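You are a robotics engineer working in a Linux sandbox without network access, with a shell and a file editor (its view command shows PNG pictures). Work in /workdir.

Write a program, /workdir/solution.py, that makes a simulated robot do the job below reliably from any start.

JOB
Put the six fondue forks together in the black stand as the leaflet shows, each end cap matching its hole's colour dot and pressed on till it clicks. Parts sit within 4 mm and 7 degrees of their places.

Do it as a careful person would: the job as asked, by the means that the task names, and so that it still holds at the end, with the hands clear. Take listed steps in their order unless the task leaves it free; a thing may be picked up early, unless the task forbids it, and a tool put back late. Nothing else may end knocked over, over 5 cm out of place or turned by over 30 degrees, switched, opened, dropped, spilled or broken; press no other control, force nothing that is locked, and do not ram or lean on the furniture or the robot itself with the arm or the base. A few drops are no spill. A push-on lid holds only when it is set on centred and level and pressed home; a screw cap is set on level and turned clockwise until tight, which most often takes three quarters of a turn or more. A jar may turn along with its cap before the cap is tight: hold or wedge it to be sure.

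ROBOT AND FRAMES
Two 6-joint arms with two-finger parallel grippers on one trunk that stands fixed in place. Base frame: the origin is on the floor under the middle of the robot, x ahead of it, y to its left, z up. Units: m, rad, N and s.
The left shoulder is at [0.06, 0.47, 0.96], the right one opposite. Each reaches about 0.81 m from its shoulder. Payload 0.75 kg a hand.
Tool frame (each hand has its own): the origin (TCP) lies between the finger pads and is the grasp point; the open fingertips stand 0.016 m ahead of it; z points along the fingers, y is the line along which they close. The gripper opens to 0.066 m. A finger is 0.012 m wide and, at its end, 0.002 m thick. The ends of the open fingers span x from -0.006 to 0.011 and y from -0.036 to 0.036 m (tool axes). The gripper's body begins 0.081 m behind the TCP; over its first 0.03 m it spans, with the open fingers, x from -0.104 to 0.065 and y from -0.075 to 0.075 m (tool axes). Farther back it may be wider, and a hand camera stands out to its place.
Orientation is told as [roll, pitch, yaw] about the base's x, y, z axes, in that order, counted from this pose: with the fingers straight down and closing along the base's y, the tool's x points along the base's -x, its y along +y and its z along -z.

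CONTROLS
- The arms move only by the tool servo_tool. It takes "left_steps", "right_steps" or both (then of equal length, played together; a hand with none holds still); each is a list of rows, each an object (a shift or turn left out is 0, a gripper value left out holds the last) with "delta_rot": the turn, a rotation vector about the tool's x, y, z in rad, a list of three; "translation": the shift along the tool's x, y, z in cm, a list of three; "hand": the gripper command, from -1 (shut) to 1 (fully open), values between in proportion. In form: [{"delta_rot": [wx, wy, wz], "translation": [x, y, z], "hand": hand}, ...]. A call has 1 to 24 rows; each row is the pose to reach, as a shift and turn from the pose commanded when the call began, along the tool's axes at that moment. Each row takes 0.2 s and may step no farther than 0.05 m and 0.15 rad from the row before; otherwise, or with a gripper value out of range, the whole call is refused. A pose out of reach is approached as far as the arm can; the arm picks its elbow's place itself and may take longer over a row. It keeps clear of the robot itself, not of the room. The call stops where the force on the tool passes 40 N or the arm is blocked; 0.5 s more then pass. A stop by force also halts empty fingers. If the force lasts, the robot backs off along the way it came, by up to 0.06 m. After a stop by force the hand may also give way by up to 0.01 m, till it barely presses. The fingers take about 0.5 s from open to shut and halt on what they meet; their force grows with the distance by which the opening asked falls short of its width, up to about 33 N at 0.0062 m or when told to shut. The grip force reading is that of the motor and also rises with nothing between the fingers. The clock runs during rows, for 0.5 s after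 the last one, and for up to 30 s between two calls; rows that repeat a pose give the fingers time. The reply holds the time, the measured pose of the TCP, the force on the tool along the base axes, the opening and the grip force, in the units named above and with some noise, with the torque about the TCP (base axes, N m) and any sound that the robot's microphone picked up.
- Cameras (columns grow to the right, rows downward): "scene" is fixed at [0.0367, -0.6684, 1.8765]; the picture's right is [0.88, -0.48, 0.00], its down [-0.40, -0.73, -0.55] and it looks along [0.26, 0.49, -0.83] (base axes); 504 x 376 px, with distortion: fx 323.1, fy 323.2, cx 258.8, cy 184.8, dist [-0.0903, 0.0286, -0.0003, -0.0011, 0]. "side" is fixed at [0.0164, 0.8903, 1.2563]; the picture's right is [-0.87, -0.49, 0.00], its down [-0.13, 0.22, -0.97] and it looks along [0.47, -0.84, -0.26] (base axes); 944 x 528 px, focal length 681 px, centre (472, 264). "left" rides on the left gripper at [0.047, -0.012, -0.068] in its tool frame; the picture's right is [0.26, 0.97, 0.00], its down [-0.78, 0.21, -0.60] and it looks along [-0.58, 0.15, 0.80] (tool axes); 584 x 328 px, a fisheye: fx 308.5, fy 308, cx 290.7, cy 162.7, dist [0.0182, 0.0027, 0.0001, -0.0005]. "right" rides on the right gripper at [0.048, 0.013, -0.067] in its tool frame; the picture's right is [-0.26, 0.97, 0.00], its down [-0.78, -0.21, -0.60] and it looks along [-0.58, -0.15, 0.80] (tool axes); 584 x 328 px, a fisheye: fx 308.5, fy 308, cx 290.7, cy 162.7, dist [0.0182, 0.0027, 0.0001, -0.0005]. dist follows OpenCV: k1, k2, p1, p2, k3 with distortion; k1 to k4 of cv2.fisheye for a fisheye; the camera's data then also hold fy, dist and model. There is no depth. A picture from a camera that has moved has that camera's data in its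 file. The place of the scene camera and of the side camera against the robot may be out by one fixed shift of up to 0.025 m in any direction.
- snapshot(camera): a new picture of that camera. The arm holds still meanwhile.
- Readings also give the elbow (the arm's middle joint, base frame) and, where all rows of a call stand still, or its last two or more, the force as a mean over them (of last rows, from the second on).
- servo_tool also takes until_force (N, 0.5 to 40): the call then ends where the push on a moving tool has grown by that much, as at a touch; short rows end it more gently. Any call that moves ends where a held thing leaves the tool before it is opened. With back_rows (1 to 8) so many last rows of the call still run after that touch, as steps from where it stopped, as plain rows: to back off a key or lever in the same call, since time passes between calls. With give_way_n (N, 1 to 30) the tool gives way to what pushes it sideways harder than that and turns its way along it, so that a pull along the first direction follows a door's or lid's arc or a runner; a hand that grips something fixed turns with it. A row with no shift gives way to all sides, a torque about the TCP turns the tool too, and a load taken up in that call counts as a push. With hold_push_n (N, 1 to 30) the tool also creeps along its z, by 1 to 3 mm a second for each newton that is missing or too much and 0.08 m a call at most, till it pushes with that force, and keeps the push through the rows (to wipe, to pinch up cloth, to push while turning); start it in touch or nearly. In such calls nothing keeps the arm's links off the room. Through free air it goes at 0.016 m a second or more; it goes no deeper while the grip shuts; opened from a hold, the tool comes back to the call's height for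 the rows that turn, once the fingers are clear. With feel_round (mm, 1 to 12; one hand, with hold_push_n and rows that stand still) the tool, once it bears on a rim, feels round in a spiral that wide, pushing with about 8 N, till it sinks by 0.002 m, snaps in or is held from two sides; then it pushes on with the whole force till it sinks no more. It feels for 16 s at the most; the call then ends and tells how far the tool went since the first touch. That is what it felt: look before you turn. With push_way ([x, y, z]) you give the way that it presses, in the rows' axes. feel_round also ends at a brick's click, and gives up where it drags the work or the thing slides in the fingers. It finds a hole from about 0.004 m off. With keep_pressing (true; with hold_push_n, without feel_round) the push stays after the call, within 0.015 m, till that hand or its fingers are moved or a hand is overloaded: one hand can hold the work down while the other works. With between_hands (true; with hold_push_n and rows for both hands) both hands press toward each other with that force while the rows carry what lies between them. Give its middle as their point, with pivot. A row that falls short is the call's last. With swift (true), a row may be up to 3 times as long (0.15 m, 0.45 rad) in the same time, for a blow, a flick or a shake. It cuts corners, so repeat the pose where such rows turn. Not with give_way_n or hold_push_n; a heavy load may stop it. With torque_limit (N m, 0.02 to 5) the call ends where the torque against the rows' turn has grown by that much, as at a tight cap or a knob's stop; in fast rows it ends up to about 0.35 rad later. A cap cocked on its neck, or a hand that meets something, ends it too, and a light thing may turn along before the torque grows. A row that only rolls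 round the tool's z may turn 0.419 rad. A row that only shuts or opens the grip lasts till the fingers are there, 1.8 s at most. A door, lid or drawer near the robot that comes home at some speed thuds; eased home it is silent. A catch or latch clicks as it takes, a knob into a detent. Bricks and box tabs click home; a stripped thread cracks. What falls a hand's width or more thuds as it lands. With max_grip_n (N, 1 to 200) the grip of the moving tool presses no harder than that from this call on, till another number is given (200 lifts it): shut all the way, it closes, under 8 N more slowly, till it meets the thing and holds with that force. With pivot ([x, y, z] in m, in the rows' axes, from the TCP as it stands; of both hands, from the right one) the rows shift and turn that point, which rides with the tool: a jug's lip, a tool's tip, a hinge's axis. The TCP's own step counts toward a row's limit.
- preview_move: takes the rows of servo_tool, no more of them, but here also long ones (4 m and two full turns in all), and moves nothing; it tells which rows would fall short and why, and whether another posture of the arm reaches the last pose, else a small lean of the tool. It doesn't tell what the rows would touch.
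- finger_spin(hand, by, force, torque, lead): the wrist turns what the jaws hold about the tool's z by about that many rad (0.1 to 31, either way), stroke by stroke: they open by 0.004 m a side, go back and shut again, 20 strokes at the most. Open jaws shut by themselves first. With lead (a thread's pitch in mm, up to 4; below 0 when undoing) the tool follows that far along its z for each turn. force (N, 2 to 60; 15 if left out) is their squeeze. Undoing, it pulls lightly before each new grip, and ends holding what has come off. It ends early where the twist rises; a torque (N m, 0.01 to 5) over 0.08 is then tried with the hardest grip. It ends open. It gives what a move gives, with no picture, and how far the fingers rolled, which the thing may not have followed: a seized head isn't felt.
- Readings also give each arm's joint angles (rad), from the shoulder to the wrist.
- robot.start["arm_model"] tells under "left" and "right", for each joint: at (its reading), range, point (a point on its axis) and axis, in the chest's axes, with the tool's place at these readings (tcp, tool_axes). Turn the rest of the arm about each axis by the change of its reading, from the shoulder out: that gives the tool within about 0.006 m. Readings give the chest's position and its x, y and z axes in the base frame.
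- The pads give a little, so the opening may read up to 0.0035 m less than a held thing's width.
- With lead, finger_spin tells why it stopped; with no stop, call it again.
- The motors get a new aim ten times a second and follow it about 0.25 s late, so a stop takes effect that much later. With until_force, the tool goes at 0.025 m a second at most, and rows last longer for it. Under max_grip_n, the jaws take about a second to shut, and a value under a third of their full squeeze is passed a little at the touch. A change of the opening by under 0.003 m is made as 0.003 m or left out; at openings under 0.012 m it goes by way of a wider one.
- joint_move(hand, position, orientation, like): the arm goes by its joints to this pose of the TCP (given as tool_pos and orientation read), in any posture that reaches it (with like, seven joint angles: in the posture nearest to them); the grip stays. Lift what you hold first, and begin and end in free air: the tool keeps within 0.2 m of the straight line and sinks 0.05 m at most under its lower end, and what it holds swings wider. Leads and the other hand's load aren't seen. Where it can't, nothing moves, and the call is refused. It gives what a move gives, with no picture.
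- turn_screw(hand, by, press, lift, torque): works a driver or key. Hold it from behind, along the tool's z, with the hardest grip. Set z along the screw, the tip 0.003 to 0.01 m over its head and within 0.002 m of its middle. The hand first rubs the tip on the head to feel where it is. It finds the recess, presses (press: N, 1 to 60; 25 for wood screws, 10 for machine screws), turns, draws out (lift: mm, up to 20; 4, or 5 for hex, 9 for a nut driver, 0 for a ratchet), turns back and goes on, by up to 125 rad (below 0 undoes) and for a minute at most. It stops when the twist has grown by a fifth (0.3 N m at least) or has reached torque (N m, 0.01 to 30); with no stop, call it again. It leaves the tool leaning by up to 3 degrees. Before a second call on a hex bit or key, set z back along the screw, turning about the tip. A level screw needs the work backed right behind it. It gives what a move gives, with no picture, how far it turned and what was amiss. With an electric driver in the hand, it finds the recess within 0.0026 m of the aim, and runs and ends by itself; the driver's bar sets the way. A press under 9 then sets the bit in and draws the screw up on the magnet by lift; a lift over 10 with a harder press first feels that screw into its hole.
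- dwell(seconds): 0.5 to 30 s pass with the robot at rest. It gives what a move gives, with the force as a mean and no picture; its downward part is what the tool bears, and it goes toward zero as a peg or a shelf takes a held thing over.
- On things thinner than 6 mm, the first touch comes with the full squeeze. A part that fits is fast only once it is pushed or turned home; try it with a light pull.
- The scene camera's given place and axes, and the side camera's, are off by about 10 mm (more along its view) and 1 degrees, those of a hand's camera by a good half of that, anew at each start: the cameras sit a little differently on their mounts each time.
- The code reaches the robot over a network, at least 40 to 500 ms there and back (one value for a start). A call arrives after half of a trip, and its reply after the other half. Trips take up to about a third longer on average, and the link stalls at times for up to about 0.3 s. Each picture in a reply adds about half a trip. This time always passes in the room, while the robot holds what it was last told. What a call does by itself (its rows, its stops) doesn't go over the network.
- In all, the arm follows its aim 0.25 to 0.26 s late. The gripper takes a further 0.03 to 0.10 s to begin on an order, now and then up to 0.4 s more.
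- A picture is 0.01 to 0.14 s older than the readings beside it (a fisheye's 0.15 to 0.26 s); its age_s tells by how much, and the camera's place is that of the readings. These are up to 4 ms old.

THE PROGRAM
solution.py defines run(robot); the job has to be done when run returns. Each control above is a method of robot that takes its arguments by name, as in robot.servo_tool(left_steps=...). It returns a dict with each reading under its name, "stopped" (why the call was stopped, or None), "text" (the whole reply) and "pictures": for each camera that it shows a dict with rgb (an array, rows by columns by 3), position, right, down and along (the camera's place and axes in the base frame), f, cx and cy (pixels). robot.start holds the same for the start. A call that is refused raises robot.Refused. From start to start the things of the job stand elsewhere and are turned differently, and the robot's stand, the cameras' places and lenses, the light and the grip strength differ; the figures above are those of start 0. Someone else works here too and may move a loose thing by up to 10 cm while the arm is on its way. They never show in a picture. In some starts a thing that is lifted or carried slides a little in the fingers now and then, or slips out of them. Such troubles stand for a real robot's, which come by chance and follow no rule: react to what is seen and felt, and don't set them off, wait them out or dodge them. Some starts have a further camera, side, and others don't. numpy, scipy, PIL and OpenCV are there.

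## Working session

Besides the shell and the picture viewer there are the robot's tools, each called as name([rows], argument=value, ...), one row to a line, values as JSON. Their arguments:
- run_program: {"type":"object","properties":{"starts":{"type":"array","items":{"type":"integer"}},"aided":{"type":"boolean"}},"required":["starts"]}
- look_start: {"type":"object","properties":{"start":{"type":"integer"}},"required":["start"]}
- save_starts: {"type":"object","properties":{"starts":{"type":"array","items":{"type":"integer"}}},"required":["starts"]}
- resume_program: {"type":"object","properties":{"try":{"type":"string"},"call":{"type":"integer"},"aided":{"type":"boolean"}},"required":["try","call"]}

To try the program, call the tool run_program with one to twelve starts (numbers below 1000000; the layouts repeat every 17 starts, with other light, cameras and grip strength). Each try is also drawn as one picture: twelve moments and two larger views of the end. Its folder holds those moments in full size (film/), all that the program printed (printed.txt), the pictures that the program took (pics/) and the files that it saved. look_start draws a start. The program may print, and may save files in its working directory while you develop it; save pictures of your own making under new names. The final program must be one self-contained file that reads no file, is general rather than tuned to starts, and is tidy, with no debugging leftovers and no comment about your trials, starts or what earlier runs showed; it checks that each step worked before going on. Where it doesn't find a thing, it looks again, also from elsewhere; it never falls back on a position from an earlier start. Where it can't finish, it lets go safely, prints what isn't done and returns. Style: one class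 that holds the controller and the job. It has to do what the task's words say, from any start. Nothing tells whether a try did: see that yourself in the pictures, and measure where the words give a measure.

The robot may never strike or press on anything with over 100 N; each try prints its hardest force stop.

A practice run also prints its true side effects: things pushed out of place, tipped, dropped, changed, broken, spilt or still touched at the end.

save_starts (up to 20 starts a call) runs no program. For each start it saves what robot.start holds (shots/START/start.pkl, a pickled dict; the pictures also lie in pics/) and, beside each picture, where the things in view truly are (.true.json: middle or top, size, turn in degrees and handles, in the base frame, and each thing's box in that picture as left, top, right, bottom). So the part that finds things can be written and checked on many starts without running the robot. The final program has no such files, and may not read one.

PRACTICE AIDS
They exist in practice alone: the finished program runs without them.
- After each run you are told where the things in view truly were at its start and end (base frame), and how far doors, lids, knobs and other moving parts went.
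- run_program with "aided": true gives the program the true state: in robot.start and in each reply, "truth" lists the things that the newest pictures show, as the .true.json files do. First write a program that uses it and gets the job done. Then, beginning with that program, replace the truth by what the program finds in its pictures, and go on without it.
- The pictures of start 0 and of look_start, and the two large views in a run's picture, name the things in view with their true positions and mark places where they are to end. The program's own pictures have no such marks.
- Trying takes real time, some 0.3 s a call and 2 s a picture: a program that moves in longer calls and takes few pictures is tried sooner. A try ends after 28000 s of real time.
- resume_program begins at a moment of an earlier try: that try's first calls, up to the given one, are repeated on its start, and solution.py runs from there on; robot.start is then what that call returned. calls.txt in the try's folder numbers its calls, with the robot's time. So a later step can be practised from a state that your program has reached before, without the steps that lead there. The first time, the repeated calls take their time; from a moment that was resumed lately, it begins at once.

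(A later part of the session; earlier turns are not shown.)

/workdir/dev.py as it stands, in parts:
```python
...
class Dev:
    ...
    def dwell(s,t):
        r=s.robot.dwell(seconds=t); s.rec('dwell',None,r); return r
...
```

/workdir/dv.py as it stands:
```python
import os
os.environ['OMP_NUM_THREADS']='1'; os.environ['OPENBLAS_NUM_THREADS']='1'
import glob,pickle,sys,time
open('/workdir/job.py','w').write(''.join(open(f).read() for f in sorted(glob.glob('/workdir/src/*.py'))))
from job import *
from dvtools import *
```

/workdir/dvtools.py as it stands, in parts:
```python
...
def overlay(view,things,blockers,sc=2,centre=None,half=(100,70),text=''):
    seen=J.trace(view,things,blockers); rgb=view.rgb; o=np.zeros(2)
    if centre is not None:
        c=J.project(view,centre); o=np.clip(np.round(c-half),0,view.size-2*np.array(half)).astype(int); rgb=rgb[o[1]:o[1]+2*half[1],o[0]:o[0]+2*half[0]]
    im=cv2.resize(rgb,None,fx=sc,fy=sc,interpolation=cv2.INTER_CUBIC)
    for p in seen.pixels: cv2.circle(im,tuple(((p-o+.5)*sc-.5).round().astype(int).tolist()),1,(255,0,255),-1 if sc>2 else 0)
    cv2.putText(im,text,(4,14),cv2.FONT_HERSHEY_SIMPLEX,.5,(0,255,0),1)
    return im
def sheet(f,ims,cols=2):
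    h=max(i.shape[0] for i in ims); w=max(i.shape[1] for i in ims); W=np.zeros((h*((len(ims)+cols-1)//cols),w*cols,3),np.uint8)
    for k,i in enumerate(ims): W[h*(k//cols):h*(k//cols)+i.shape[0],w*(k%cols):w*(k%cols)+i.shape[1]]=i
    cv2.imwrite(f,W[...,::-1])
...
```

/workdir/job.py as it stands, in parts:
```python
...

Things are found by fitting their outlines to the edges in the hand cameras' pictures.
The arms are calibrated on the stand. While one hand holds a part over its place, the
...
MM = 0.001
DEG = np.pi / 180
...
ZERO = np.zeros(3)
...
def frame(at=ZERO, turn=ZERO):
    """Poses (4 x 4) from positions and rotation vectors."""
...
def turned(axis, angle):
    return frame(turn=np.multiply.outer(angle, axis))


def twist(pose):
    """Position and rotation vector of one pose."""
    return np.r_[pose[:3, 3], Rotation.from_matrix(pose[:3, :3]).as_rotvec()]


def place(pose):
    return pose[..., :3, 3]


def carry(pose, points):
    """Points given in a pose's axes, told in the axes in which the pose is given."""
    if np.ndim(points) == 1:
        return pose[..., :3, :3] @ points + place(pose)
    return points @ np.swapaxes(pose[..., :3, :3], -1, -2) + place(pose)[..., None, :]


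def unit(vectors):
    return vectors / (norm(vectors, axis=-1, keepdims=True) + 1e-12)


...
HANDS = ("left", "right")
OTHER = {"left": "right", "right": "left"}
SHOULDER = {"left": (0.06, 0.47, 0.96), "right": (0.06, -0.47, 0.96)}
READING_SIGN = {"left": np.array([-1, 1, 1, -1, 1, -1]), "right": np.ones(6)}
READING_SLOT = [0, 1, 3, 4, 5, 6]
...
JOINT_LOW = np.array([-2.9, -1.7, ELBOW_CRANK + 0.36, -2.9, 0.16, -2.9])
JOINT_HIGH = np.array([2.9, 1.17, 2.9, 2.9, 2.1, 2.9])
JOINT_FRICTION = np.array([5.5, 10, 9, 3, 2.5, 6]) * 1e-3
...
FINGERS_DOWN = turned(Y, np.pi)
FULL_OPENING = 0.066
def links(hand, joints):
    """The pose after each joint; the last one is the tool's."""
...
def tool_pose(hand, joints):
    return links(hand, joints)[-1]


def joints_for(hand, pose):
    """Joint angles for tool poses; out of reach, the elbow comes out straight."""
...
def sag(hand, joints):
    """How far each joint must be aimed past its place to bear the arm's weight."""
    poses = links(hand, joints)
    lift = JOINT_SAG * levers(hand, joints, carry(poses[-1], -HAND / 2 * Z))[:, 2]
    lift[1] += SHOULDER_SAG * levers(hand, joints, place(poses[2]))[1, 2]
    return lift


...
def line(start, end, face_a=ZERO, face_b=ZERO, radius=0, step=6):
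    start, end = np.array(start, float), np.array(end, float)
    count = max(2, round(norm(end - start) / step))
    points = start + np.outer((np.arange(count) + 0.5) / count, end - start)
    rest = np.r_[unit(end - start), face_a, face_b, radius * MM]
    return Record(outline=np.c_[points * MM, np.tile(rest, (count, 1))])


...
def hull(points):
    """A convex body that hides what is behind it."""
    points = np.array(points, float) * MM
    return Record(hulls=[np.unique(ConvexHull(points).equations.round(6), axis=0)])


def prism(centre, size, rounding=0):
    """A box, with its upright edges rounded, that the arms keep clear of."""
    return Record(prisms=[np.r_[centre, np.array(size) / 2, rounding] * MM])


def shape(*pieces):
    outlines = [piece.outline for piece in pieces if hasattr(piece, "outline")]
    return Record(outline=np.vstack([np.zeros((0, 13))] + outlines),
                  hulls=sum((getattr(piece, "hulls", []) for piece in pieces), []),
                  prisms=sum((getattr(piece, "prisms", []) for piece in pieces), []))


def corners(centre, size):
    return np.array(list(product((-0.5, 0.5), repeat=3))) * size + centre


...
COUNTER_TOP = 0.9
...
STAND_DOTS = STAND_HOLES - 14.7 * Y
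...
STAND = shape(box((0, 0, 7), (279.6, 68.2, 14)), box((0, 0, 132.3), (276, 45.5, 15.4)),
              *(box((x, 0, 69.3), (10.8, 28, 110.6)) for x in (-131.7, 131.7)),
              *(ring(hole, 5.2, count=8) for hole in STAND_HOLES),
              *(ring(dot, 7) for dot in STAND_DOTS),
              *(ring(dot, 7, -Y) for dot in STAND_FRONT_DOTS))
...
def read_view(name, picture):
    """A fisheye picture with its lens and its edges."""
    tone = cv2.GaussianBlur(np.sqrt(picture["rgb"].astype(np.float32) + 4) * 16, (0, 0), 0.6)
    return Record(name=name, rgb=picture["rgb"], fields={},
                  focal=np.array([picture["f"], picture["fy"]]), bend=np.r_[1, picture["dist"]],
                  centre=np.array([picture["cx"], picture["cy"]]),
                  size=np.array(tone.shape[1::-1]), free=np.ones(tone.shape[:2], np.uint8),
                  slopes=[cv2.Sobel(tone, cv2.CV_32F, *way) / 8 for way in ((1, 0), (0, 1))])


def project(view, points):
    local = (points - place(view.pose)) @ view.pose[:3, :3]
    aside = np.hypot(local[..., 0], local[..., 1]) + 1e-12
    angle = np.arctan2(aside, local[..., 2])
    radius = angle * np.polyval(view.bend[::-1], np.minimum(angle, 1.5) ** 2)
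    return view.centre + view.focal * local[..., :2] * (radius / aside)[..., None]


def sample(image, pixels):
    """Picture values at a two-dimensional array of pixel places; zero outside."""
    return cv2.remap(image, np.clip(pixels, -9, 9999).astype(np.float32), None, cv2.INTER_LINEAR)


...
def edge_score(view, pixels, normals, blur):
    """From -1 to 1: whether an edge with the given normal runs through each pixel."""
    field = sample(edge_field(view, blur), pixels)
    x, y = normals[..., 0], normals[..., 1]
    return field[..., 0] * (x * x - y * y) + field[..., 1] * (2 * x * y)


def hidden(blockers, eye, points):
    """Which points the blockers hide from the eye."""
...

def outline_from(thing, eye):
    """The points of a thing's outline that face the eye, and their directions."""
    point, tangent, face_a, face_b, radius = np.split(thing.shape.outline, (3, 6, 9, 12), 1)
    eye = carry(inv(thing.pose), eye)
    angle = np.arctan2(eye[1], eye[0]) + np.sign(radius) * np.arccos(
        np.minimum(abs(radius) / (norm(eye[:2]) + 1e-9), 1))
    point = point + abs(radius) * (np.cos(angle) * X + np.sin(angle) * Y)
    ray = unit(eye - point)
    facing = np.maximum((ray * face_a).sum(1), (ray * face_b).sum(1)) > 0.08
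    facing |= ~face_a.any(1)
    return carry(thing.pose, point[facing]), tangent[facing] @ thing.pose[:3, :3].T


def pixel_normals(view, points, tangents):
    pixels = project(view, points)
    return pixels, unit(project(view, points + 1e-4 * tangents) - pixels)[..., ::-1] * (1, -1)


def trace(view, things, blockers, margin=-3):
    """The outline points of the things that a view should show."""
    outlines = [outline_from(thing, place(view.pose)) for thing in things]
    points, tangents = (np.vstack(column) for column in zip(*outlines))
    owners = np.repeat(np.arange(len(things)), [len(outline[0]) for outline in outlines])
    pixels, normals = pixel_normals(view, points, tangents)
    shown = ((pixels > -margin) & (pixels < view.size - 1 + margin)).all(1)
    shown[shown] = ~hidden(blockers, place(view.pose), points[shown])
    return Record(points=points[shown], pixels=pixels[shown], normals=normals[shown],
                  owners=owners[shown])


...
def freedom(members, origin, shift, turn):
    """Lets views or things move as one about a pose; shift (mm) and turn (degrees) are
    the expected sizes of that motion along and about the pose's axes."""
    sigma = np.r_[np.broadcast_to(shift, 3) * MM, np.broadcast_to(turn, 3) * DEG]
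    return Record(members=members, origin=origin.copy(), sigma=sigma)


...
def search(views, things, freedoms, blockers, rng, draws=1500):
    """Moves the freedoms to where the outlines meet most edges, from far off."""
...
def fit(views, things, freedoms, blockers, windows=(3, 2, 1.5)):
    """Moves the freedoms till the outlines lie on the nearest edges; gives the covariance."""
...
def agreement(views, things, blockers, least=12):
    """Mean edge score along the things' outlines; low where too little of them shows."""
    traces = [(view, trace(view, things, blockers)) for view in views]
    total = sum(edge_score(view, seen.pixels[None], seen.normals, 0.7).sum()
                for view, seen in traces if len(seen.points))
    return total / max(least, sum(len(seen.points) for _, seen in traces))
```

View /workdir/v/a.png

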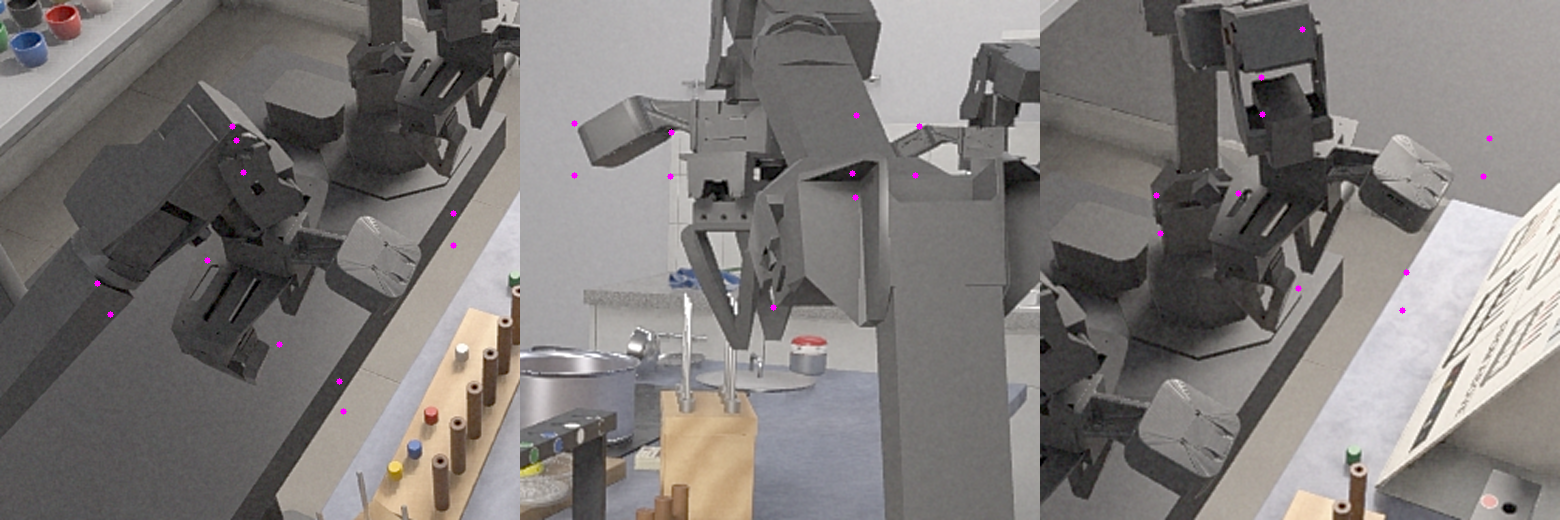

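```bash
cd /workdir; cat >> src/b_shapes.py <<'E'

# One finger, in the tool's axes, with y counted outward from the pad.
FINGER = shape(
    line((6.8, -0.1, 16), (-3.7, -0.2, 16), step=1.5),
    *(line(start, end, step=3) for start, end in (
        ((6.8, -0.1, 16), (7.95, 1.13, 6)), ((7.95, 1.13, 6), (15.43, 5.48, -34)),
        ((-3.7, -0.2, 16), (-7.34, 0.82, 6.1)), ((-7.34, 0.82, 6.1), (-22.14, 4.86, -36)),
        ((6, 1.9, 16), (15.01, 21.39, -29)), ((-0.29, 1.82, -1.9), (7.59, 5.81, -42)),
        ((-0.29, 1.82, -1.9), (-12.82, 5.28, -36)))),
    hull([(x, y, 16.5) for x in (-4.2, 7.3) for y in (-0.3, 2.4)]
         + [(x, y, -42) for x in (-25, 17.5) for y in (5.6, 27.5)]),
    hull([(x, y, z) for x, z in ((-25, -40), (17, -36), (29, -44), (32, -56), (22, -78), (-25, -78))
          for y in (6, 34)]))
GRIPPER = shape(hull(corners((0, 0, -93), (44, 150, 26))), hull(corners((0, 0, -170), (64, 64, 130))),
                hull(corners((-65, 0, -110), (80, 44, 44))))
# Balls (x, y, z, radius) that stand in for the hand when room is checked.
FINGER_BALLS = MM * np.array(
    [(x, 1 + 0.27 * back, 16 - back, 1.2 + 0.16 * back) for back in (1, 6, 12, 20, 30, 42)
     for x in np.linspace(-2.9 - 0.24 * back, 6 + 0.06 * back, 3)]
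    + [(x, 20, z, 19) for x in (-8, 15) for z in (-50, -68)])
GRIPPER_BALLS = MM * np.array(
    [(0, y, -93, 26) for y in (-54, -20, 20, 54)] + [(47, y, -84, 20) for y in (-10, 10)]
    + [(-80, 0, -108, 32), (-45, 0, -118, 22), (0, 0, -130, 42), (0, 0, -165, 45), (0, 0, -200, 48)])
FOREARM_BALLS = MM * np.array([(0, 0, z, 48) for z in range(0, 300, 50)])

# The counter with the cooking things at its back, and the room over it while unexplored.
KITCHEN = shape(prism((500, 0, 450), (2000, 3000, 900)), prism((830, 0, 950), (400, 3000, 140)),
                prism((650, -950, 950), (600, 800, 200)))
UNEXPLORED = shape(prism((860, 0, 1050), (1000, 1800, 360)), prism((800, 0, 950), (1050, 1800, 200)))


def distance_to(thing, points):
    """Signed distance from points to a thing's prisms."""
    x, y, z = np.moveaxis(carry(inv(thing.pose), points), -1, 0)
    nearest = np.full(x.shape, np.inf)
    for cx, cy, cz, hx, hy, hz, rounding in thing.shape.prisms:
        a, b, c = abs(x - cx) - hx + rounding, abs(y - cy) - hy + rounding, abs(z - cz) - hz
        for other, less in ((b, rounding), (c, 0)):
            outside = np.sqrt(np.maximum(a, 0) ** 2 + np.maximum(other, 0) ** 2)
            a = outside + np.minimum(np.maximum(a, other), 0) - less
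        nearest = np.minimum(nearest, a)
    return nearest

E
python3 - <<'E'
s=open('/workdir/src/c_vision.py').read()
old=s[s.index('def outline_from'):s.index('def pixel_normals')]
new='''def outline_from(outline, pose, eye):
    """An outline's points and directions at one or many poses, and which face the eye."""
    point, tangent, face_a, face_b, radius = np.split(outline, (3, 6, 9, 12), 1)
    eye = carry(inv(pose), eye)[..., None, :]
    x, y = eye[..., :1], eye[..., 1:2]
    reach = np.hypot(x, y) + 1e-9
    point = point + (radius * (x * Y - y * X) + radius ** 2 * (x * X + y * Y) / reach) / reach
    ray = unit(eye - point)
    facing = (np.maximum((ray * face_a).sum(-1), (ray * face_b).sum(-1)) > 0.08) | ~face_a.any(1)
    return carry(pose, point), tangent @ np.swapaxes(pose[..., :3, :3], -1, -2), facing


'''
s=s.replace(old,new)
old=s[s.index('    outlines = [outline_from(thing'):s.index('    shown[shown] = ')]
new='''    outlines = [outline_from(thing.shape.outline, thing.pose, place(view.pose)) for thing in things]
    points, tangents, shown = (np.concatenate(column) for column in zip(*outlines))
    owners = np.repeat(np.arange(len(things)), [len(outline[0]) for outline in outlines])
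    pixels, normals = pixel_normals(view, points, tangents)
    shown &= ((pixels > -margin) & (pixels < view.size - 1 + margin)).all(1)
'''
s=s.replace(old,new)
s+='''
def sweep(views, form, poses, blur):
    """How well the views show a shape at each of many poses."""
    outline = form.outline[::max(1, len(form.outline) // 45) | 1]
    scores = []
    for some in np.array_split(poses.reshape(-1, 4, 4), poses.size // 16000 + 1):
        total, count = np.zeros(len(some)), np.full(len(some), float(len(outline)))
        for view in views:
            near = np.flatnonzero(sample(view.free, project(view, place(some))[None])[0])
            if len(near):
                points, tangents, facing = outline_from(outline, some[near], place(view.pose))
                pixels, normals = pixel_normals(view, points, tangents)
                total[near] += (edge_score(view, pixels, normals, blur) * facing).sum(1)
                count[near] += facing.sum(1)
        scores.append(total / count)
    return np.concatenate(scores).reshape(poses.shape[:-2])


def counter_grid(step, height=COUNTER_TOP):
    """Level points over the part of the counter that the arms reach."""
    x, y = np.meshgrid(np.arange(0.24, 0.68, step), np.arange(-0.56, 0.56, step), indexing="ij")
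    return np.dstack([x, y, np.full(x.shape, height)])


def peaks(score, count, width):
    """Indices of the highest local maxima of a score map."""
    score = score.astype(np.float32)
    tops = np.argwhere(score >= cv2.dilate(score, np.ones((width, width), np.uint8)))
    return [tuple(top) for top in tops[np.argsort(-score[tuple(tops.T)])[:count]]]


def lattice(score, step, spots, weights, count=1, scales=(1,)):
    """Poses on the counter, facing the robot, at which weighted spots (mm) gather most score."""
    pad = int(0.25 / step)
    padded, (rows, columns) = np.pad(score.astype(np.float32), pad), score.shape
    best, best_yaw = np.full(score.shape, -np.inf), np.zeros(score.shape)
    for yaw, scale in product(np.arange(-135, -44, 1.5) * DEG, scales):
        cells = np.rint(carry(turned(Z, yaw), spots * MM * scale / step)[:, :2]).astype(int) + pad
        total = sum(weight * padded[i:i + rows, j:j + columns] for (i, j), weight in zip(cells, weights))
        best_yaw[total > best] = yaw
        best = np.maximum(best, total)
    grid = counter_grid(step)
    return [frame(grid[top], best_yaw[top] * Z) for top in peaks(best, count, 11)]


def dot_rows(view):
    """Likely poses of the stand: where a dark bar bears a row of light dots."""
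    step = 3 * MM
    grid = counter_grid(step, COUNTER_TOP + STAND_DOTS[0, 2] * MM)
    light = cv2.GaussianBlur(view.rgb.max(2), (0, 0), 1.5) / np.float32(np.median(view.rgb.max(2)[view.free > 0]))
    dark = sample(np.clip(2.2 - 2.5 * light, 0, 1) * view.free, project(view, grid))
    gaps = np.r_[STAND_DOTS - 21 * X, STAND_DOTS[-1:] + 21 * X]
    spots = np.r_[STAND_DOTS, gaps, gaps + 18 * Y]
    return lattice(dark, step, spots, [-1] * 6 + [0.7] * 7 + [0.4] * 7, 5, np.arange(0.86, 1.17, 0.04))

'''
open('/workdir/src/c_vision.py','w').write(s)
E
cat > src/d_motion.py <<'E'

# ---------------------------------------------------------------- the job

class ForkJob:
    """Controls both arms and assembles the forks. A step that fails raises RuntimeError."""

    def __init__(self, robot):
        self.robot = robot
        self.reading = robot.start
        self.rng = np.random.default_rng(0)
        self.serial = 0
        self.arms = {hand: self.new_arm(hand) for hand in HANDS}
        self.unexplored = self.new_thing("unexplored", UNEXPLORED, frame())
        self.things = [self.new_thing("kitchen", KITCHEN, frame()), self.unexplored]
        self.stand = self.board = self.rack = None

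    def new_name(self, kind):
        self.serial += 1
        return f"{kind} {self.serial}"

    def new_thing(self, kind, form, pose):
        return Record(name=self.new_name(kind), kind=kind, shape=form, pose=pose)

    def new_arm(self, hand):
        """offset: true less read joint angles; aim: the commanded joint angles;
        lead: how far the aim must be ahead to move each joint backward and forward."""
        picture = self.robot.start["pictures"][hand]
        axes = Rotation.from_matrix(np.c_[picture["right"], picture["down"], picture["along"]])
        pose = self.read_pose(hand)
        return Record(name=hand, offset=np.zeros(6), aim=joints_for(hand, pose), synced=False,
                      lead=np.outer((-1, 1), JOINT_FRICTION), held=None, in_hand=None, lens=None,
                      mount=inv(pose) @ frame(picture["position"], axes.as_rotvec()))

    # ------------------------------------------------------------ readings

    def read_pose(self, hand):
        turn = Rotation.from_euler("xyz", self.reading[hand + "_orientation"])
        return frame(self.reading[hand + "_tool_pos"], turn.as_rotvec()) @ FINGERS_DOWN

    def joints(self, hand):
        return joints_for(hand, self.read_pose(hand)) + self.arms[hand].offset

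    def tool(self, hand):
        return tool_pose(hand, self.joints(hand))

    def opening(self, hand):
        return self.reading[hand + "_gripper_width"]

    def take_reply(self, reply):
        self.reading = reply
        for hand, arm in self.arms.items():
            if arm.held:
                arm.held.pose = self.tool(hand) @ arm.in_hand
        if reply["stopped"]:
            for hand, arm in self.arms.items():
                arm.synced = False
            raise RuntimeError(f"a move was stopped: {reply['stopped']}")

    # ------------------------------------------------------------ commands

    def aim_for(self, hand, joints, way):
        """The command that brings the soft joints to these angles, each moving in its way."""
        arm = self.arms[hand]
        lead = arm.lead.mean(0) + way * (arm.lead[1] - arm.lead[0]) / 2
        return joints - arm.offset + sag(hand, joints) + lead

    def jump(self, hand, aim):
        """A short absolute move; it is finer than rows and makes the commanded pose known."""
        arm, pose = self.arms[hand], tool_pose(hand, aim)
        turn = Rotation.from_matrix((pose @ FINGERS_DOWN)[:3, :3])
        like = np.insert(aim * READING_SIGN[hand], 2, 0)
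        try:
            reply = self.robot.joint_move(hand=hand, position=place(pose).tolist(), like=like.tolist(),
                                          orientation=turn.as_euler("xyz").tolist())
        except self.robot.Refused:
            return self.steer(hand, [aim], 0.01)
        arm.aim, arm.synced = aim, True
        self.take_reply(reply)

    def steer(self, hand, aims, pace, rest=0):
        """Rows through the aims, at most a pace (m) apart."""
        arm, path = self.arms[hand], []
        for start, end in zip([arm.aim] + list(aims), aims):
            poses = tool_pose(hand, np.linspace(start, end, 9))
            steps = np.array([twist(step) for step in inv(poses[:-1]) @ poses[1:]])
            longest = max(norm(steps[:, :3], axis=1).max(), 0.33 * norm(steps[:, 3:], axis=1).max())
            path += list(np.linspace(start, end, int(8 * longest / pace) + 2)[1:])
        path += path[-1:] * rest
        for first in range(0, len(path), 24):
            some = np.array(path[first:first + 24])
            steps = map(twist, inv(tool_pose(hand, arm.aim)) @ tool_pose(hand, some))
            rows = [{"translation": (100 * step[:3]).tolist(), "delta_rot": step[3:].tolist()}
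                    for step in steps]
            self.reading = self.robot.servo_tool(**{hand + "_steps": rows})
            arm.aim = joints_for(hand, self.read_pose(hand)) if self.reading["stopped"] else some[-1]
            self.take_reply(self.reading)

    def follow(self, hand, path, pace, rest=0):
        """Moves along true joint angles, with friction and sag allowed for."""
        if not self.arms[hand].synced:
            self.jump(hand, self.aim_for(hand, self.joints(hand), 0))
        aims = []
        for start, end in zip([self.joints(hand)] + list(path), path):
            way = np.tanh((end - start) / (0.02 * abs(end - start).max() + 1e-4))
            aims += [self.aim_for(hand, start + share * (end - start), way) for share in (0.25, 1)]
        self.steer(hand, aims, pace, rest)

    def set_opening(self, hand, width):
        rows = [{"hand": 2 * width / FULL_OPENING - 1}] * 4
        self.take_reply(self.robot.servo_tool(**{hand + "_steps": rows}))

    # ------------------------------------------------------------ room to move

    def hand_things(self, hand):
        """Both fingers and the gripper's body, as they stand now."""
        tool, half = self.tool(hand), self.opening(hand) / 2
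        fingers = [tool @ frame(side * half * Y) @ np.diag([1, side, 1, 1]) for side in (1, -1)]
        return [self.new_thing("finger", FINGER, pose) for pose in fingers] + [
            self.new_thing("gripper", GRIPPER, tool)]

    def balls(self, hand, joints, opening, loaded=True):
        """Centres and radii of the balls that cover an arm and what it holds."""
        arm, poses = self.arms[hand], links(hand, joints)
        finger = FINGER_BALLS + np.r_[opening / 2 * Y, 0]
        balls = np.r_[finger, finger * (1, -1, 1, 1), GRIPPER_BALLS]
        if arm.held and loaded:
            load = [(0, 0, z, radius) for _, _, middle, radius, _, half, _ in arm.held.shape.prisms
                    for z in np.arange(middle - half, middle + half, 8 * MM) + min(half, 4 * MM)]
            load = np.array(load)
            balls = np.r_[balls, np.c_[carry(arm.in_hand, load[:, :3]), load[:, 3]]]
        centres = [carry(poses[-1], balls[:, :3]), carry(poses[2], FOREARM_BALLS[:, :3])]
        return np.concatenate(centres, -2), np.r_[balls[:, 3], FOREARM_BALLS[:, 3]]

    def room(self, hand, joints, opening, ignore=(), other_at=(), loaded=True):
        """For rows of joint angles: the least distance of the arm from everything else,
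        the other arm included at the given joint angles."""
        centres, radii = self.balls(hand, joints, opening, loaded)
        least = np.full(len(joints), 0.1)
        for thing in self.things:
            if thing not in ignore and thing is not self.arms[hand].held:
                least = np.minimum(least, (distance_to(thing, centres) - radii).min(1))
        for other_joints in other_at:
            others = self.balls(OTHER[hand], other_joints, self.opening(OTHER[hand]))
            for centre, radius in list(zip(*others))[::2]:
                gap = norm(centres - centre, axis=2) - radii - radius
                least = np.minimum(least, gap.min(1) - 0.015)
        return least

    def joint_margin(self, hand, joints):
        """How far (rad) the joints keep from their limits and from a stretched arm or wrist."""
        read = joints - self.arms[hand].offset
        return np.minimum(read - JOINT_LOW, JOINT_HIGH - read).min(-1)

    def route(self, hand, goal, attempts=150):
        """Joint angles to pass on a clear way to the goal, or None."""
        start, arm = self.joints(hand), self.arms[hand]

        def room(joints):
            return self.room(hand, joints, self.opening(hand), other_at=[self.joints(OTHER[hand])])

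        def clear(a, b):
            path = np.linspace(a, b, int(abs(b - a).max() / 0.025) + 3)
            along = np.minimum(*(norm(place(tool_pose(hand, path)) - place(tool_pose(hand, end)), axis=1)
                                 * 0.25 + slack for end, slack in zip((start, goal), slacks)))
            wanted = np.minimum(along, 0.02)
            return (room(path[::5]) > wanted[::5]).all() and (room(path) > wanted).all()

        def aside(joints, spread):
            shift = spread * (self.rng.normal(size=3) * (0.05, 0.06, 0.06) + (-0.04, 0, 0.08))
            moved = joints_for(hand, frame(shift) @ tool_pose(hand, joints))
            moved[3:] = joints[3:] + spread * self.rng.normal(size=3) * 0.1
            return np.clip(moved, JOINT_LOW + arm.offset + 0.05, JOINT_HIGH + arm.offset)

        slacks = room(np.array([start, goal])) - 2 * MM
        if clear(start, goal):
            return [goal]
        from_start, to_goal = [start], [goal]
        for attempt in range(attempts):
            for end, found, others in ((start, from_start, to_goal), (goal, to_goal, from_start)):
                via = aside(end, min(0.5 + attempt / 20, 1.6))
                if clear(end, via):
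                    found.append(via)
                    for partner in others[:1] + others[1:][-2:]:
                        if clear(via, partner):
                            pair = (via, partner) if end is start else (partner, via)
                            return [stop for stop in pair if stop is not start and stop is not goal] + [goal]
        return None

    def travel(self, hand, goal, path=None):
        """Moves through free air to true joint angles."""
        path = path or self.route(hand, goal)
        if path is None:
            raise RuntimeError(f"the {hand} arm finds no clear way")
        self.follow(hand, path, 0.025 if self.arms[hand].held else 0.04)
        if norm(place(self.tool(hand)) - place(tool_pose(hand, goal))) > 10 * MM:
            self.jump(hand, self.aim_for(hand, goal, 0))

    def park(self, hand):
        goal = joints_for(hand, frame((0.27, SHOULDER[hand][1], 1.27), 145 * DEG * Y))
        if abs(self.joints(hand) - goal).max() > 0.1:
            self.travel(hand, goal)

E
cat > src/e_looking.py <<'E'
    # ------------------------------------------------------------ looking

    def snap(self, hand):
        """A picture from a hand at rest, placed by the calibrated joint readings."""
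        self.take_reply(self.robot.dwell(seconds=1.0))
        arm = self.arms[hand]
        view = read_view(self.new_name("view"), self.robot.snapshot(camera=hand)["pictures"][hand])
        view.hand, view.read = hand, self.joints(hand) - arm.offset
        view.pose = self.tool(hand) @ arm.mount
        view.hands = self.hand_things(hand) + self.hand_things(OTHER[hand])
        if arm.lens is None:
            self.calibrate_mount(view)
        self.mask_fingers(view)
        if self.opening(hand) > 0.06:
            arm.lens = Record(focal=view.focal, bend=view.bend, centre=view.centre, pose=arm.mount,
                              free=cv2.erode(view.free, np.ones((25, 25), np.uint8), borderValue=0))
        return view

    def calibrate_mount(self, view):
        """Finds where the camera sits on its hand from the fingers in its picture."""
        arm, fingers = self.arms[view.hand], view.hands[:2]
        best = (-1, view.pose)
        for _ in range(3):
            view.pose = self.tool(view.hand) @ arm.mount
            for shift, turn in ((5, 0.6), (1.5, 0.3)):
                search([view], fingers, [freedom([view], view.pose, shift, turn)], [], self.rng, 5000)
            fit([view], fingers, [freedom([view], view.pose, 3, 0.4)], [])
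            best = max(best, (agreement([view], fingers, []), view.pose), key=lambda pair: pair[0])
        view.pose = best[1]
        arm.mount = inv(self.tool(view.hand)) @ view.pose

    @staticmethod
    def mask_fingers(view):
        """Marks the pixels that the hand's own fingers cover."""
        pixels = np.dstack(np.meshgrid(*(np.arange(0, size, 4) for size in view.size))) + 1.5
        plane = (pixels.reshape(-1, 2) - view.centre) / view.focal
        angle = norm(plane, axis=1, keepdims=True)
        rays = np.c_[unit(plane) * np.sin(angle), np.cos(angle)]
        covered = hidden(view.hands[:3], place(view.pose), carry(view.pose, 0.2 * rays))
        covered = cv2.dilate(covered.reshape(pixels.shape[:2]).astype(np.uint8), np.ones((2, 2), np.uint8))
        view.free = 1 - cv2.resize(covered, tuple(view.size), interpolation=cv2.INTER_NEAREST)
        view.fields.clear()

    def sight(self, views):
        """Gives each view all things as what may hide something in it."""
        return self.things

    def look(self, hand, targets, distances, prefer, other_at=(), ignore=()):
        """Moves a hand to the most preferred pose that shows all targets, and takes a picture.
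        prefer rates rows of joint angles and camera places."""
        arm, rng, count = self.arms[hand], self.rng, 12000
        targets, other_at = np.atleast_2d(targets), [self.joints(OTHER[hand]), *other_at]
        if self.opening(hand) < 0.06:
            self.set_opening(hand, FULL_OPENING)
        yaw, tilt, roll = rng.uniform((-100, -5, -60), (100, 100, 60), (count, 3)).T * DEG
        tools = turned(Z, yaw) @ turned(Y, np.pi / 2 + tilt) @ turned(Z, roll)
        rays = unit(rng.uniform((-0.35, -0.45, 1), (0.35, 0.25, 1), (count, 3)))
        aimed = carry(arm.mount, rays * rng.uniform(*distances, (count, 1)))
        tools = frame(targets.mean(0)) @ tools @ frame(-aimed)
        joints = joints_for(hand, tools)
        shown = sample(arm.lens.free, project(arm.lens, carry(inv(tools), targets))).all(1)
        usable = shown & (self.joint_margin(hand, joints) > 0.08)
        joints, eyes = joints[usable], place(tools[usable] @ arm.mount)
        order = np.argsort(-prefer(joints, eyes))
        blockers = [thing for thing in self.things if thing not in ignore] + self.hand_things(OTHER[hand])
        failures = 0
        for some in np.array_split(order, len(order) // 100 + 1):
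            for index in some[self.room(hand, joints[some], FULL_OPENING, other_at=other_at) > 0.02]:
                if failures < 6 and not hidden(blockers, eyes[index], targets).any():
                    path = self.route(hand, joints[index], 25)
                    if path:
                        self.travel(hand, joints[index], path)
                        return self.snap(hand)
                    failures += 1
        return None

    # ------------------------------------------------------------ calibration

    def register(self, view, shift, turn):
        """Measures a view's pose against the stand; gives whether the stand shows clearly."""
        blockers = [self.stand] + [thing for thing in self.things if thing is not self.stand]
        for share in (1, 0.25):
            search([view], [self.stand], [freedom([view], view.pose, share * shift, share * turn)],
                   blockers, self.rng)
        spread = fit([view], [self.stand], [freedom([view], view.pose, 10, 2)], blockers)
        floor = np.diag(np.repeat([0.5 * MM, 0.06 * DEG], 3) ** 2)
        view.weight = np.linalg.cholesky(inv(spread + floor)).T
        view.to_stand = inv(view.pose) @ self.stand.pose
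        view.quality = agreement([view], [self.stand], blockers, 100)
        return view.quality > 0.3

    def calibrate(self, views):
        """Fits the joint offsets of both arms and the stand's pose to registered views."""
        def stand_pose(values):
            return frame((*values[12:14], COUNTER_TOP), values[14] * Z)

        def cameras(values, hand):
            reads = np.array([view.read for view in views if view.hand == hand]).reshape(-1, 6)
            offset = values[:12].reshape(2, 6)[HANDS.index(hand)]
            return tool_pose(hand, reads + offset) @ self.arms[hand].mount

        def misses(values):
            poses = inv(stand_pose(values)) @ np.concatenate([cameras(values, hand) for hand in HANDS])
            return np.concatenate([view.weight @ twist(view.to_stand @ pose) for view, pose in zip(views, poses)]
                                  + [values[:12] / (2.5 * DEG)])

        views = sorted(views, key=lambda view: view.hand)
        start = np.r_[self.arms["left"].offset, self.arms["right"].offset, twist(self.stand.pose)[[0, 1, 5]]]
        values = least_squares(misses, start, loss="soft_l1", f_scale=2, x_scale=0.01).x
        self.arms["left"].offset, self.arms["right"].offset = values[:12].reshape(2, 6)
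        self.stand.pose = stand_pose(values)
        for view in views:
            view.pose = self.stand.pose @ inv(view.to_stand)

    def find_stand(self, hand):
        """Looks over the counter from above till the stand shows; gives that view."""
        side = np.sign(SHOULDER[hand][1])
        for y, yaw, tilt in ((0.12, -15, 62), (0.2, -35, 62), (0.02, -10, 55), (0.25, 0, 65)):
            pose = frame((0.34, side * y, 1.29), side * yaw * DEG * Z) @ turned(Y, (90 + tilt) * DEG)
            self.travel(hand, joints_for(hand, pose))
            view = self.snap(hand)
            self.stand = self.stand or self.new_thing("stand", STAND, frame())
            known, guess, best = self.stand.pose, view.pose, None
            for self.stand.pose in dot_rows(view):
                view.pose = guess
                if self.register(view, 12, 2) and (best is None or view.quality > best.quality):
                    best = Record(**vars(view))
            if best:
                self.stand.pose = guess @ best.to_stand
                return best
            self.stand.pose = known
        raise RuntimeError("the stand was not found")

    def stand_views(self, hand, views, count, distances):
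        """Adds views of the stand from postures unlike the earlier ones, calibrating with each."""
        def unlike(joints, eyes):
            earlier = np.array([view.read for view in views if view.hand == hand])
            apart = norm((joints[:, None] - earlier) * (2, 2, 1.5, 1, 1, 0.7), axis=2).min(1)
            rays = unit(eyes - targets.mean(0)) @ self.stand.pose[:3, :3]
            return apart - 5 * np.maximum(0, 0.45 + rays[:, 1]) - 5 * np.maximum(0, 0.3 - rays[:, 2])

        for _ in range(count):
            targets = carry(self.stand.pose, (STAND_DOTS[[0, 2, 3, 5]] + 2 * Z) * MM)
            view = self.look(hand, targets, distances, unlike)
            rough = sum(earlier.hand == hand for earlier in views) < 3
            if view and self.register(view, *((12, 2.5) if rough else (5, 0.8))):
                views.append(view)
                self.calibrate(views)

    def survey(self):
        views = []
        for hand in HANDS:
            self.park(hand)
        for hand in HANDS:
            views.append(self.find_stand(hand))
            self.calibrate(views)
            self.stand_views(hand, views, 5, (0.26, 0.4))
            self.park(hand)
        return views

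E
cat > rec.py <<'E'
import pickle,time
class Rec:
    """Dev wrapper: logs every call."""
    def __init__(s,robot):
        s.r=robot; s.start=robot.start; s.Refused=robot.Refused; s.f=open('calls.pkl','wb'); pickle.dump(('start',{},robot.start),s.f); s.n=0; s.truth=robot.start.get('truth'); s.wait=0
    def __getattr__(s,name):
        def call(**kw):
            t=time.time()
            try: r=getattr(s.r,name)(**kw)
            except s.Refused as e:
                pickle.dump((name,kw,str(e)),s.f); print('   refused',name,str(e)[:90]); raise
            s.wait+=time.time()-t; s.n+=1; pickle.dump((name,kw,r),s.f); s.f.flush()
            if r.get('truth'): s.truth=r['truth']
            return r
        return call
def calls(run):
    f=open(run+'/calls.pkl','rb'); out=[]
    while True:
        try: out.append(pickle.load(f))
        except EOFError: return out
E
cat > solution.py <<'E'
import sys; sys.path.insert(0,'/workdir')
import os; os.environ['OMP_NUM_THREADS']='1'; os.environ['OPENBLAS_NUM_THREADS']='1'
from job import *
from dvtools import *
from rec import *
def run(robot):
    cv2.setNumThreads(1); t=time.time(); r=Rec(robot); job=ForkJob(r)
    views=job.survey()
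    sheet('survey.png',[overlay(v,[job.stand]+v.hands[:2],[job.stand],1,text='%.2f'%v.quality) for v in views],3)
    for v in views: v.fields={}; v.slopes=None
    job.robot=None; pickle.dump((job,views),open('state.pkl','wb'))
    print('stand',twist(job.stand.pose)[:2]*1000,twist(job.stand.pose)[5]/DEG,[round(float(v.quality),2) for v in views],r.n,round(r.wait),round(time.time()-t))
    for h,a in job.arms.items(): print(h,a.offset/DEG)
E
cat > f3.py <<'E'
from dv import *
# offline: first stand fix on the recorded views
class R: Refused=Exception
for run in ('003_start0','003_start17','003_start9','004_start3'):
    D=pickle.load(open(f'runs/{run}/log.pkl','rb')); r=R(); r.start=D['start']; job=ForkJob(r); out=[]
    S=[e for e in D['log'] if e['kind']=='snap']
    for h in HANDS:
        for e in sorted([e for e in S if e['h']==h],key=lambda e:-e['r']['pictures'][h]['position'][2])[:3]:
            r.dwell=lambda **k:e['read']; r.snapshot=lambda **k:e['r']; t=time.time()
            v=job.snap(h); job.stand=job.new_thing('stand',STAND,frame()); guess=v.pose; q=[]
            for job.stand.pose in dot_rows(v):
                v.pose=guess; job.register(v,12,2); q.append((v.quality,v.pose,job.stand.pose))
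            _,v.pose,job.stand.pose=max(q,key=lambda a:a[0])
            print(run,h,np.array([a[0] for a in q]),round(agreement([v],v.hands[:2],[]),2),round(time.time()-t,1))
            out.append(overlay(v,[job.stand],[job.stand],1)*(1-.5*(1-v.free[...,None])).astype(np.float32))
    sheet(f'v/{run}.png',[o.astype(np.uint8) for o in out],3)
E
python3 f3.py
```

```text
003_start0 left [0.59 0.59 0.48 0.59 0.15] 0.02 2.0
003_start0 left [0.59 0.59 0.59 0.36 0.19] -0.05 1.6
003_start0 left [0.53 0.53 0.41 0.53 0.14] 0.01 1.7
003_start0 right [0.41 0.39 0.61 0.34 0.61] -0.07 2.2
003_start0 right [0.41 0.16 0.16 0.63 0.39] -0.03 1.7
003_start0 right [0.4  0.4  0.63 0.35 0.2 ] 0.0 1.7
003_start17 left [0.57 0.57 0.46 0.25 0.39] -0.02 2.2
003_start17 left [0.59 0.59 0.14 0.41 0.14] 0.03 1.9
003_start17 left [0.51 0.51 0.4  0.51 0.13] 0.04 2.0
003_start17 right [0.58 0.41 0.38 0.58 0.36] -0.06 2.2
003_start17 right [0.37 0.34 0.63 0.33 0.63] -0.02 1.5
003_start17 right [0.39 0.63 0.63 0.34 0.18] -0.04 1.4
003_start9 left [0.45 0.37 0.34 0.38 0.34] -0.01 1.9
003_start9 left [0.54 0.54 0.54 0.32 0.18] -0.13 1.5
003_start9 left [0.48 0.48 0.39 0.39 0.18] -0.04 1.4
003_start9 right [0.64 0.64 0.17 0.39 0.16] -0.04 1.8
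003_start9 right [0.65 0.65 0.13 0.36 0.08] 0.02 1.6
003_start9 right [0.54 0.54 0.54 0.54 0.18] -0.05 1.5
004_start3 left [0.64 0.64 0.47 0.64 0.64] 0.04 1.8
004_start3 left [0.63 0.63 0.63 0.52 0.21] -0.07 1.6
004_start3 left [0.59 0.59 0.35 0.45 0.12] -0.03 1.6
004_start3 right [0.55 0.55 0.16 0.21 0.55] 0.05 1.9
004_start3 right [0.57 0.57 0.57 0.39 0.18] 0.01 1.3
004_start3 right [0.41 0.54 0.14 0.17 0.41] -0.05 1.5
```

View /workdir/v/003_start9.png

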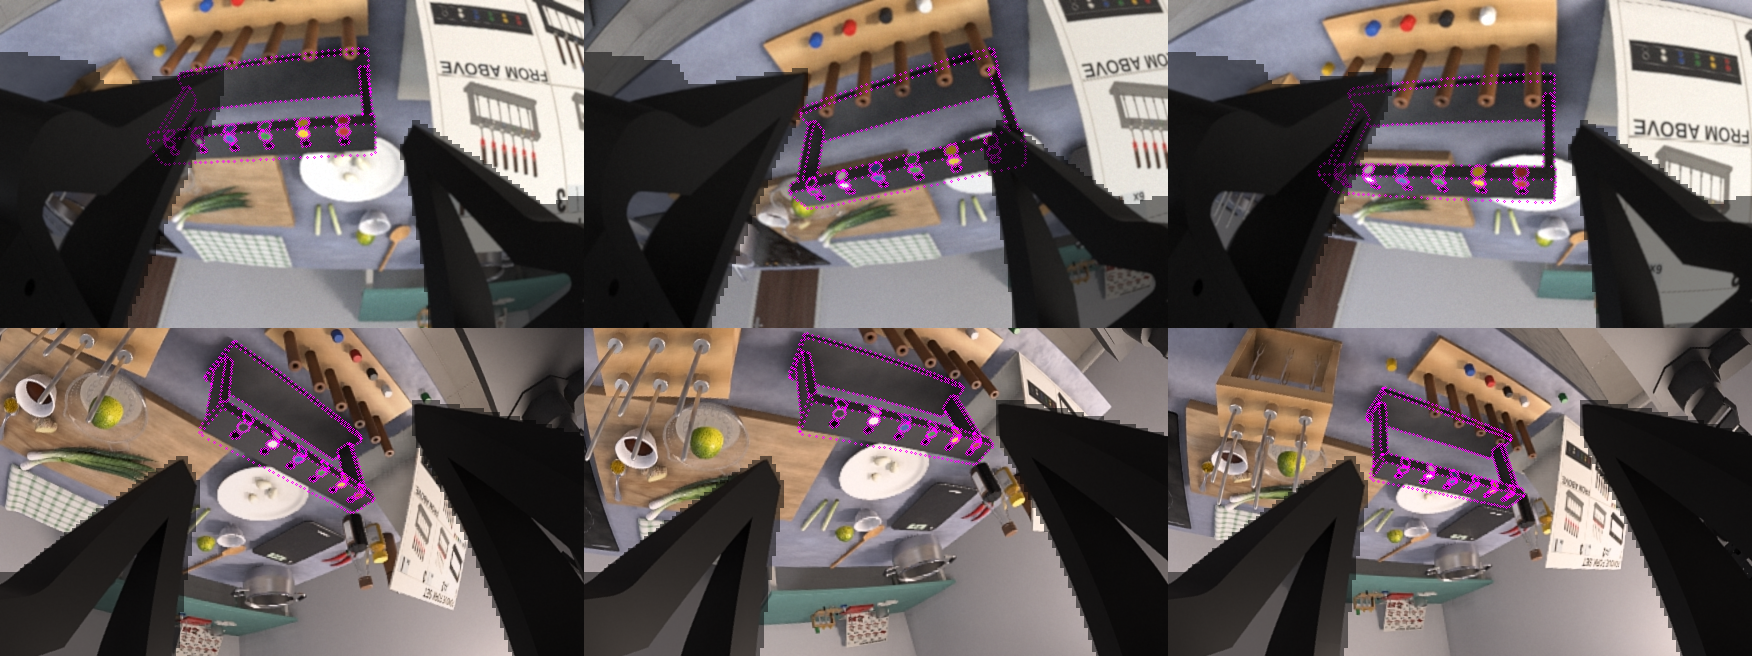

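```bash
cd /workdir; cat > ed.py <<'E'
def sub(f,old,new,end=None):
    p='/workdir/src/'+f if '/' not in f else f
    if not p.endswith('.py'):
        import glob; p=glob.glob(p+'*.py')[0]
    s=open(p).read()
    assert s.count(old)==1,(f,s.count(old),old[:60])
    i=s.index(old); j=i+len(old) if end is None else s.index(end,i+len(old))
    open(p,'w').write(s[:i]+new+s[j:])
E
python3 - <<'E'
from ed import sub
sub('c_','''rgb=picture["rgb"], fields={},''','''rgb=picture["rgb"], fields={}, own_hand=[], other_hand=[],''')
sub('c_','''    shown[shown] = ~hidden(blockers, place(view.pose), points[shown])
''','''    shown[shown] = ~hidden(blockers + view.other_hand, place(view.pose), points[shown])
    if margin < 0:
        shown[shown] = ~hidden(view.own_hand, ZERO, carry(inv(view.pose), points[shown]))
''')
sub('d_','''    def hand_things(self, hand):''','''    def hand_things(self, hand, tool):
        """Both fingers and the gripper's body for a pose of the tool."""
        half = self.opening(hand) / 2
''','        fingers = [')
sub('e_','''        view.pose = self.tool(hand) @ arm.mount
        view.hands''','''        if arm.lens is None:
            self.calibrate_mount(view)
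        view.pose = self.tool(hand) @ arm.mount
        view.own_hand = self.hand_things(hand, inv(arm.mount))
        view.other_hand = self.hand_things(OTHER[hand], self.tool(OTHER[hand]))
''','        self.mask_fingers')
sub('e_','''        arm, fingers = self.arms[view.hand], view.hands[:2]''','''        arm, fingers = self.arms[view.hand], self.hand_things(view.hand, frame())[:2]
        tries = []
        for _ in range(3):
            view.pose = arm.mount
            for shift, turn in ((5, 0.6), (1.5, 0.3)):
                search([view], fingers, [freedom([view], view.pose, shift, turn)], [], self.rng, 5000)
            fit([view], fingers, [freedom([view], view.pose, 3, 0.4)], [])
            tries.append((agreement([view], fingers, []), view.pose))
        view.finger_quality, arm.mount = max(tries, key=lambda pair: pair[0])

''','    @staticmethod')
sub('e_','hidden(view.hands[:3], place(view.pose), carry(view.pose, 0.2 * rays))','hidden(view.own_hand, ZERO, 0.2 * rays)')
sub('e_','    def sight(self','','    def look(')
sub('e_','''        blockers = [thing for thing in self.things if thing not in ignore] + self.hand_things(OTHER[hand])
''','''        blockers = [thing for thing in self.things if thing not in ignore]
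        blockers += self.hand_things(OTHER[hand], self.tool(OTHER[hand]))
''')
sub('./solution.py','[job.stand]+v.hands[:2]','[job.stand]')
sub('./solution.py','print(h,a.offset/DEG)',"print(h,a.offset/DEG,[round(float(v.finger_quality),2) for v in views if v.hand==h and hasattr(v,'finger_quality')])")
E
cat > f4.py <<'E'
from dv import *
class R: Refused=Exception
Q=[]
for k in range(17):
    r=R(); r.start=pickle.load(open(f'shots/{k}/start.pkl','rb')); job=ForkJob(r)
    for h in HANDS:
        r.dwell=lambda **k:{**r.start,'stopped':None}; r.snapshot=lambda **k:r.start; m=job.arms[h].mount; v=job.snap(h)
        Q.append(np.r_[v.finger_quality,twist(inv(m)@job.arms[h].mount)*1000,abs(job.joints(h)-np.array(r.start[h+'_joint angles'])[READING_SLOT]*READING_SIGN[h]).max(),job.room(h,job.joints(h)[None],.066)*1000])
Q=np.array(Q); print(np.sort(Q[:,0]),Q[:,1:7].mean(0),Q[:,1:7].std(0),Q[:,7].max(),np.sort(Q[:,8]).round())
E
python3 f4.py
```

```text
[0.46 0.64 0.65 0.65 0.65 0.67 0.67 0.67 0.67 0.68 0.69 0.69 0.7  0.7  0.7  0.7  0.71 0.71 0.71 0.71 0.71 0.71 0.72 0.72 0.72 0.73 0.73 0.73 0.73 0.75 0.75 0.77 0.79 0.83] [ 0.34  2.32  1.97  2.71 -0.06  0.46] [3.66 3.16 7.09 4.6  6.26 6.63] 0.007959562584696822 [-0. -0.  0.  0.  0.  0.  0.  0.  0.  2.  3.  8.  8.  9.  9.  9.  9.  9.  9.  9.  9.  9.  9.  9.  9.  9. 10. 12. 13. 15. 15. 15. 23. 54.]
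```

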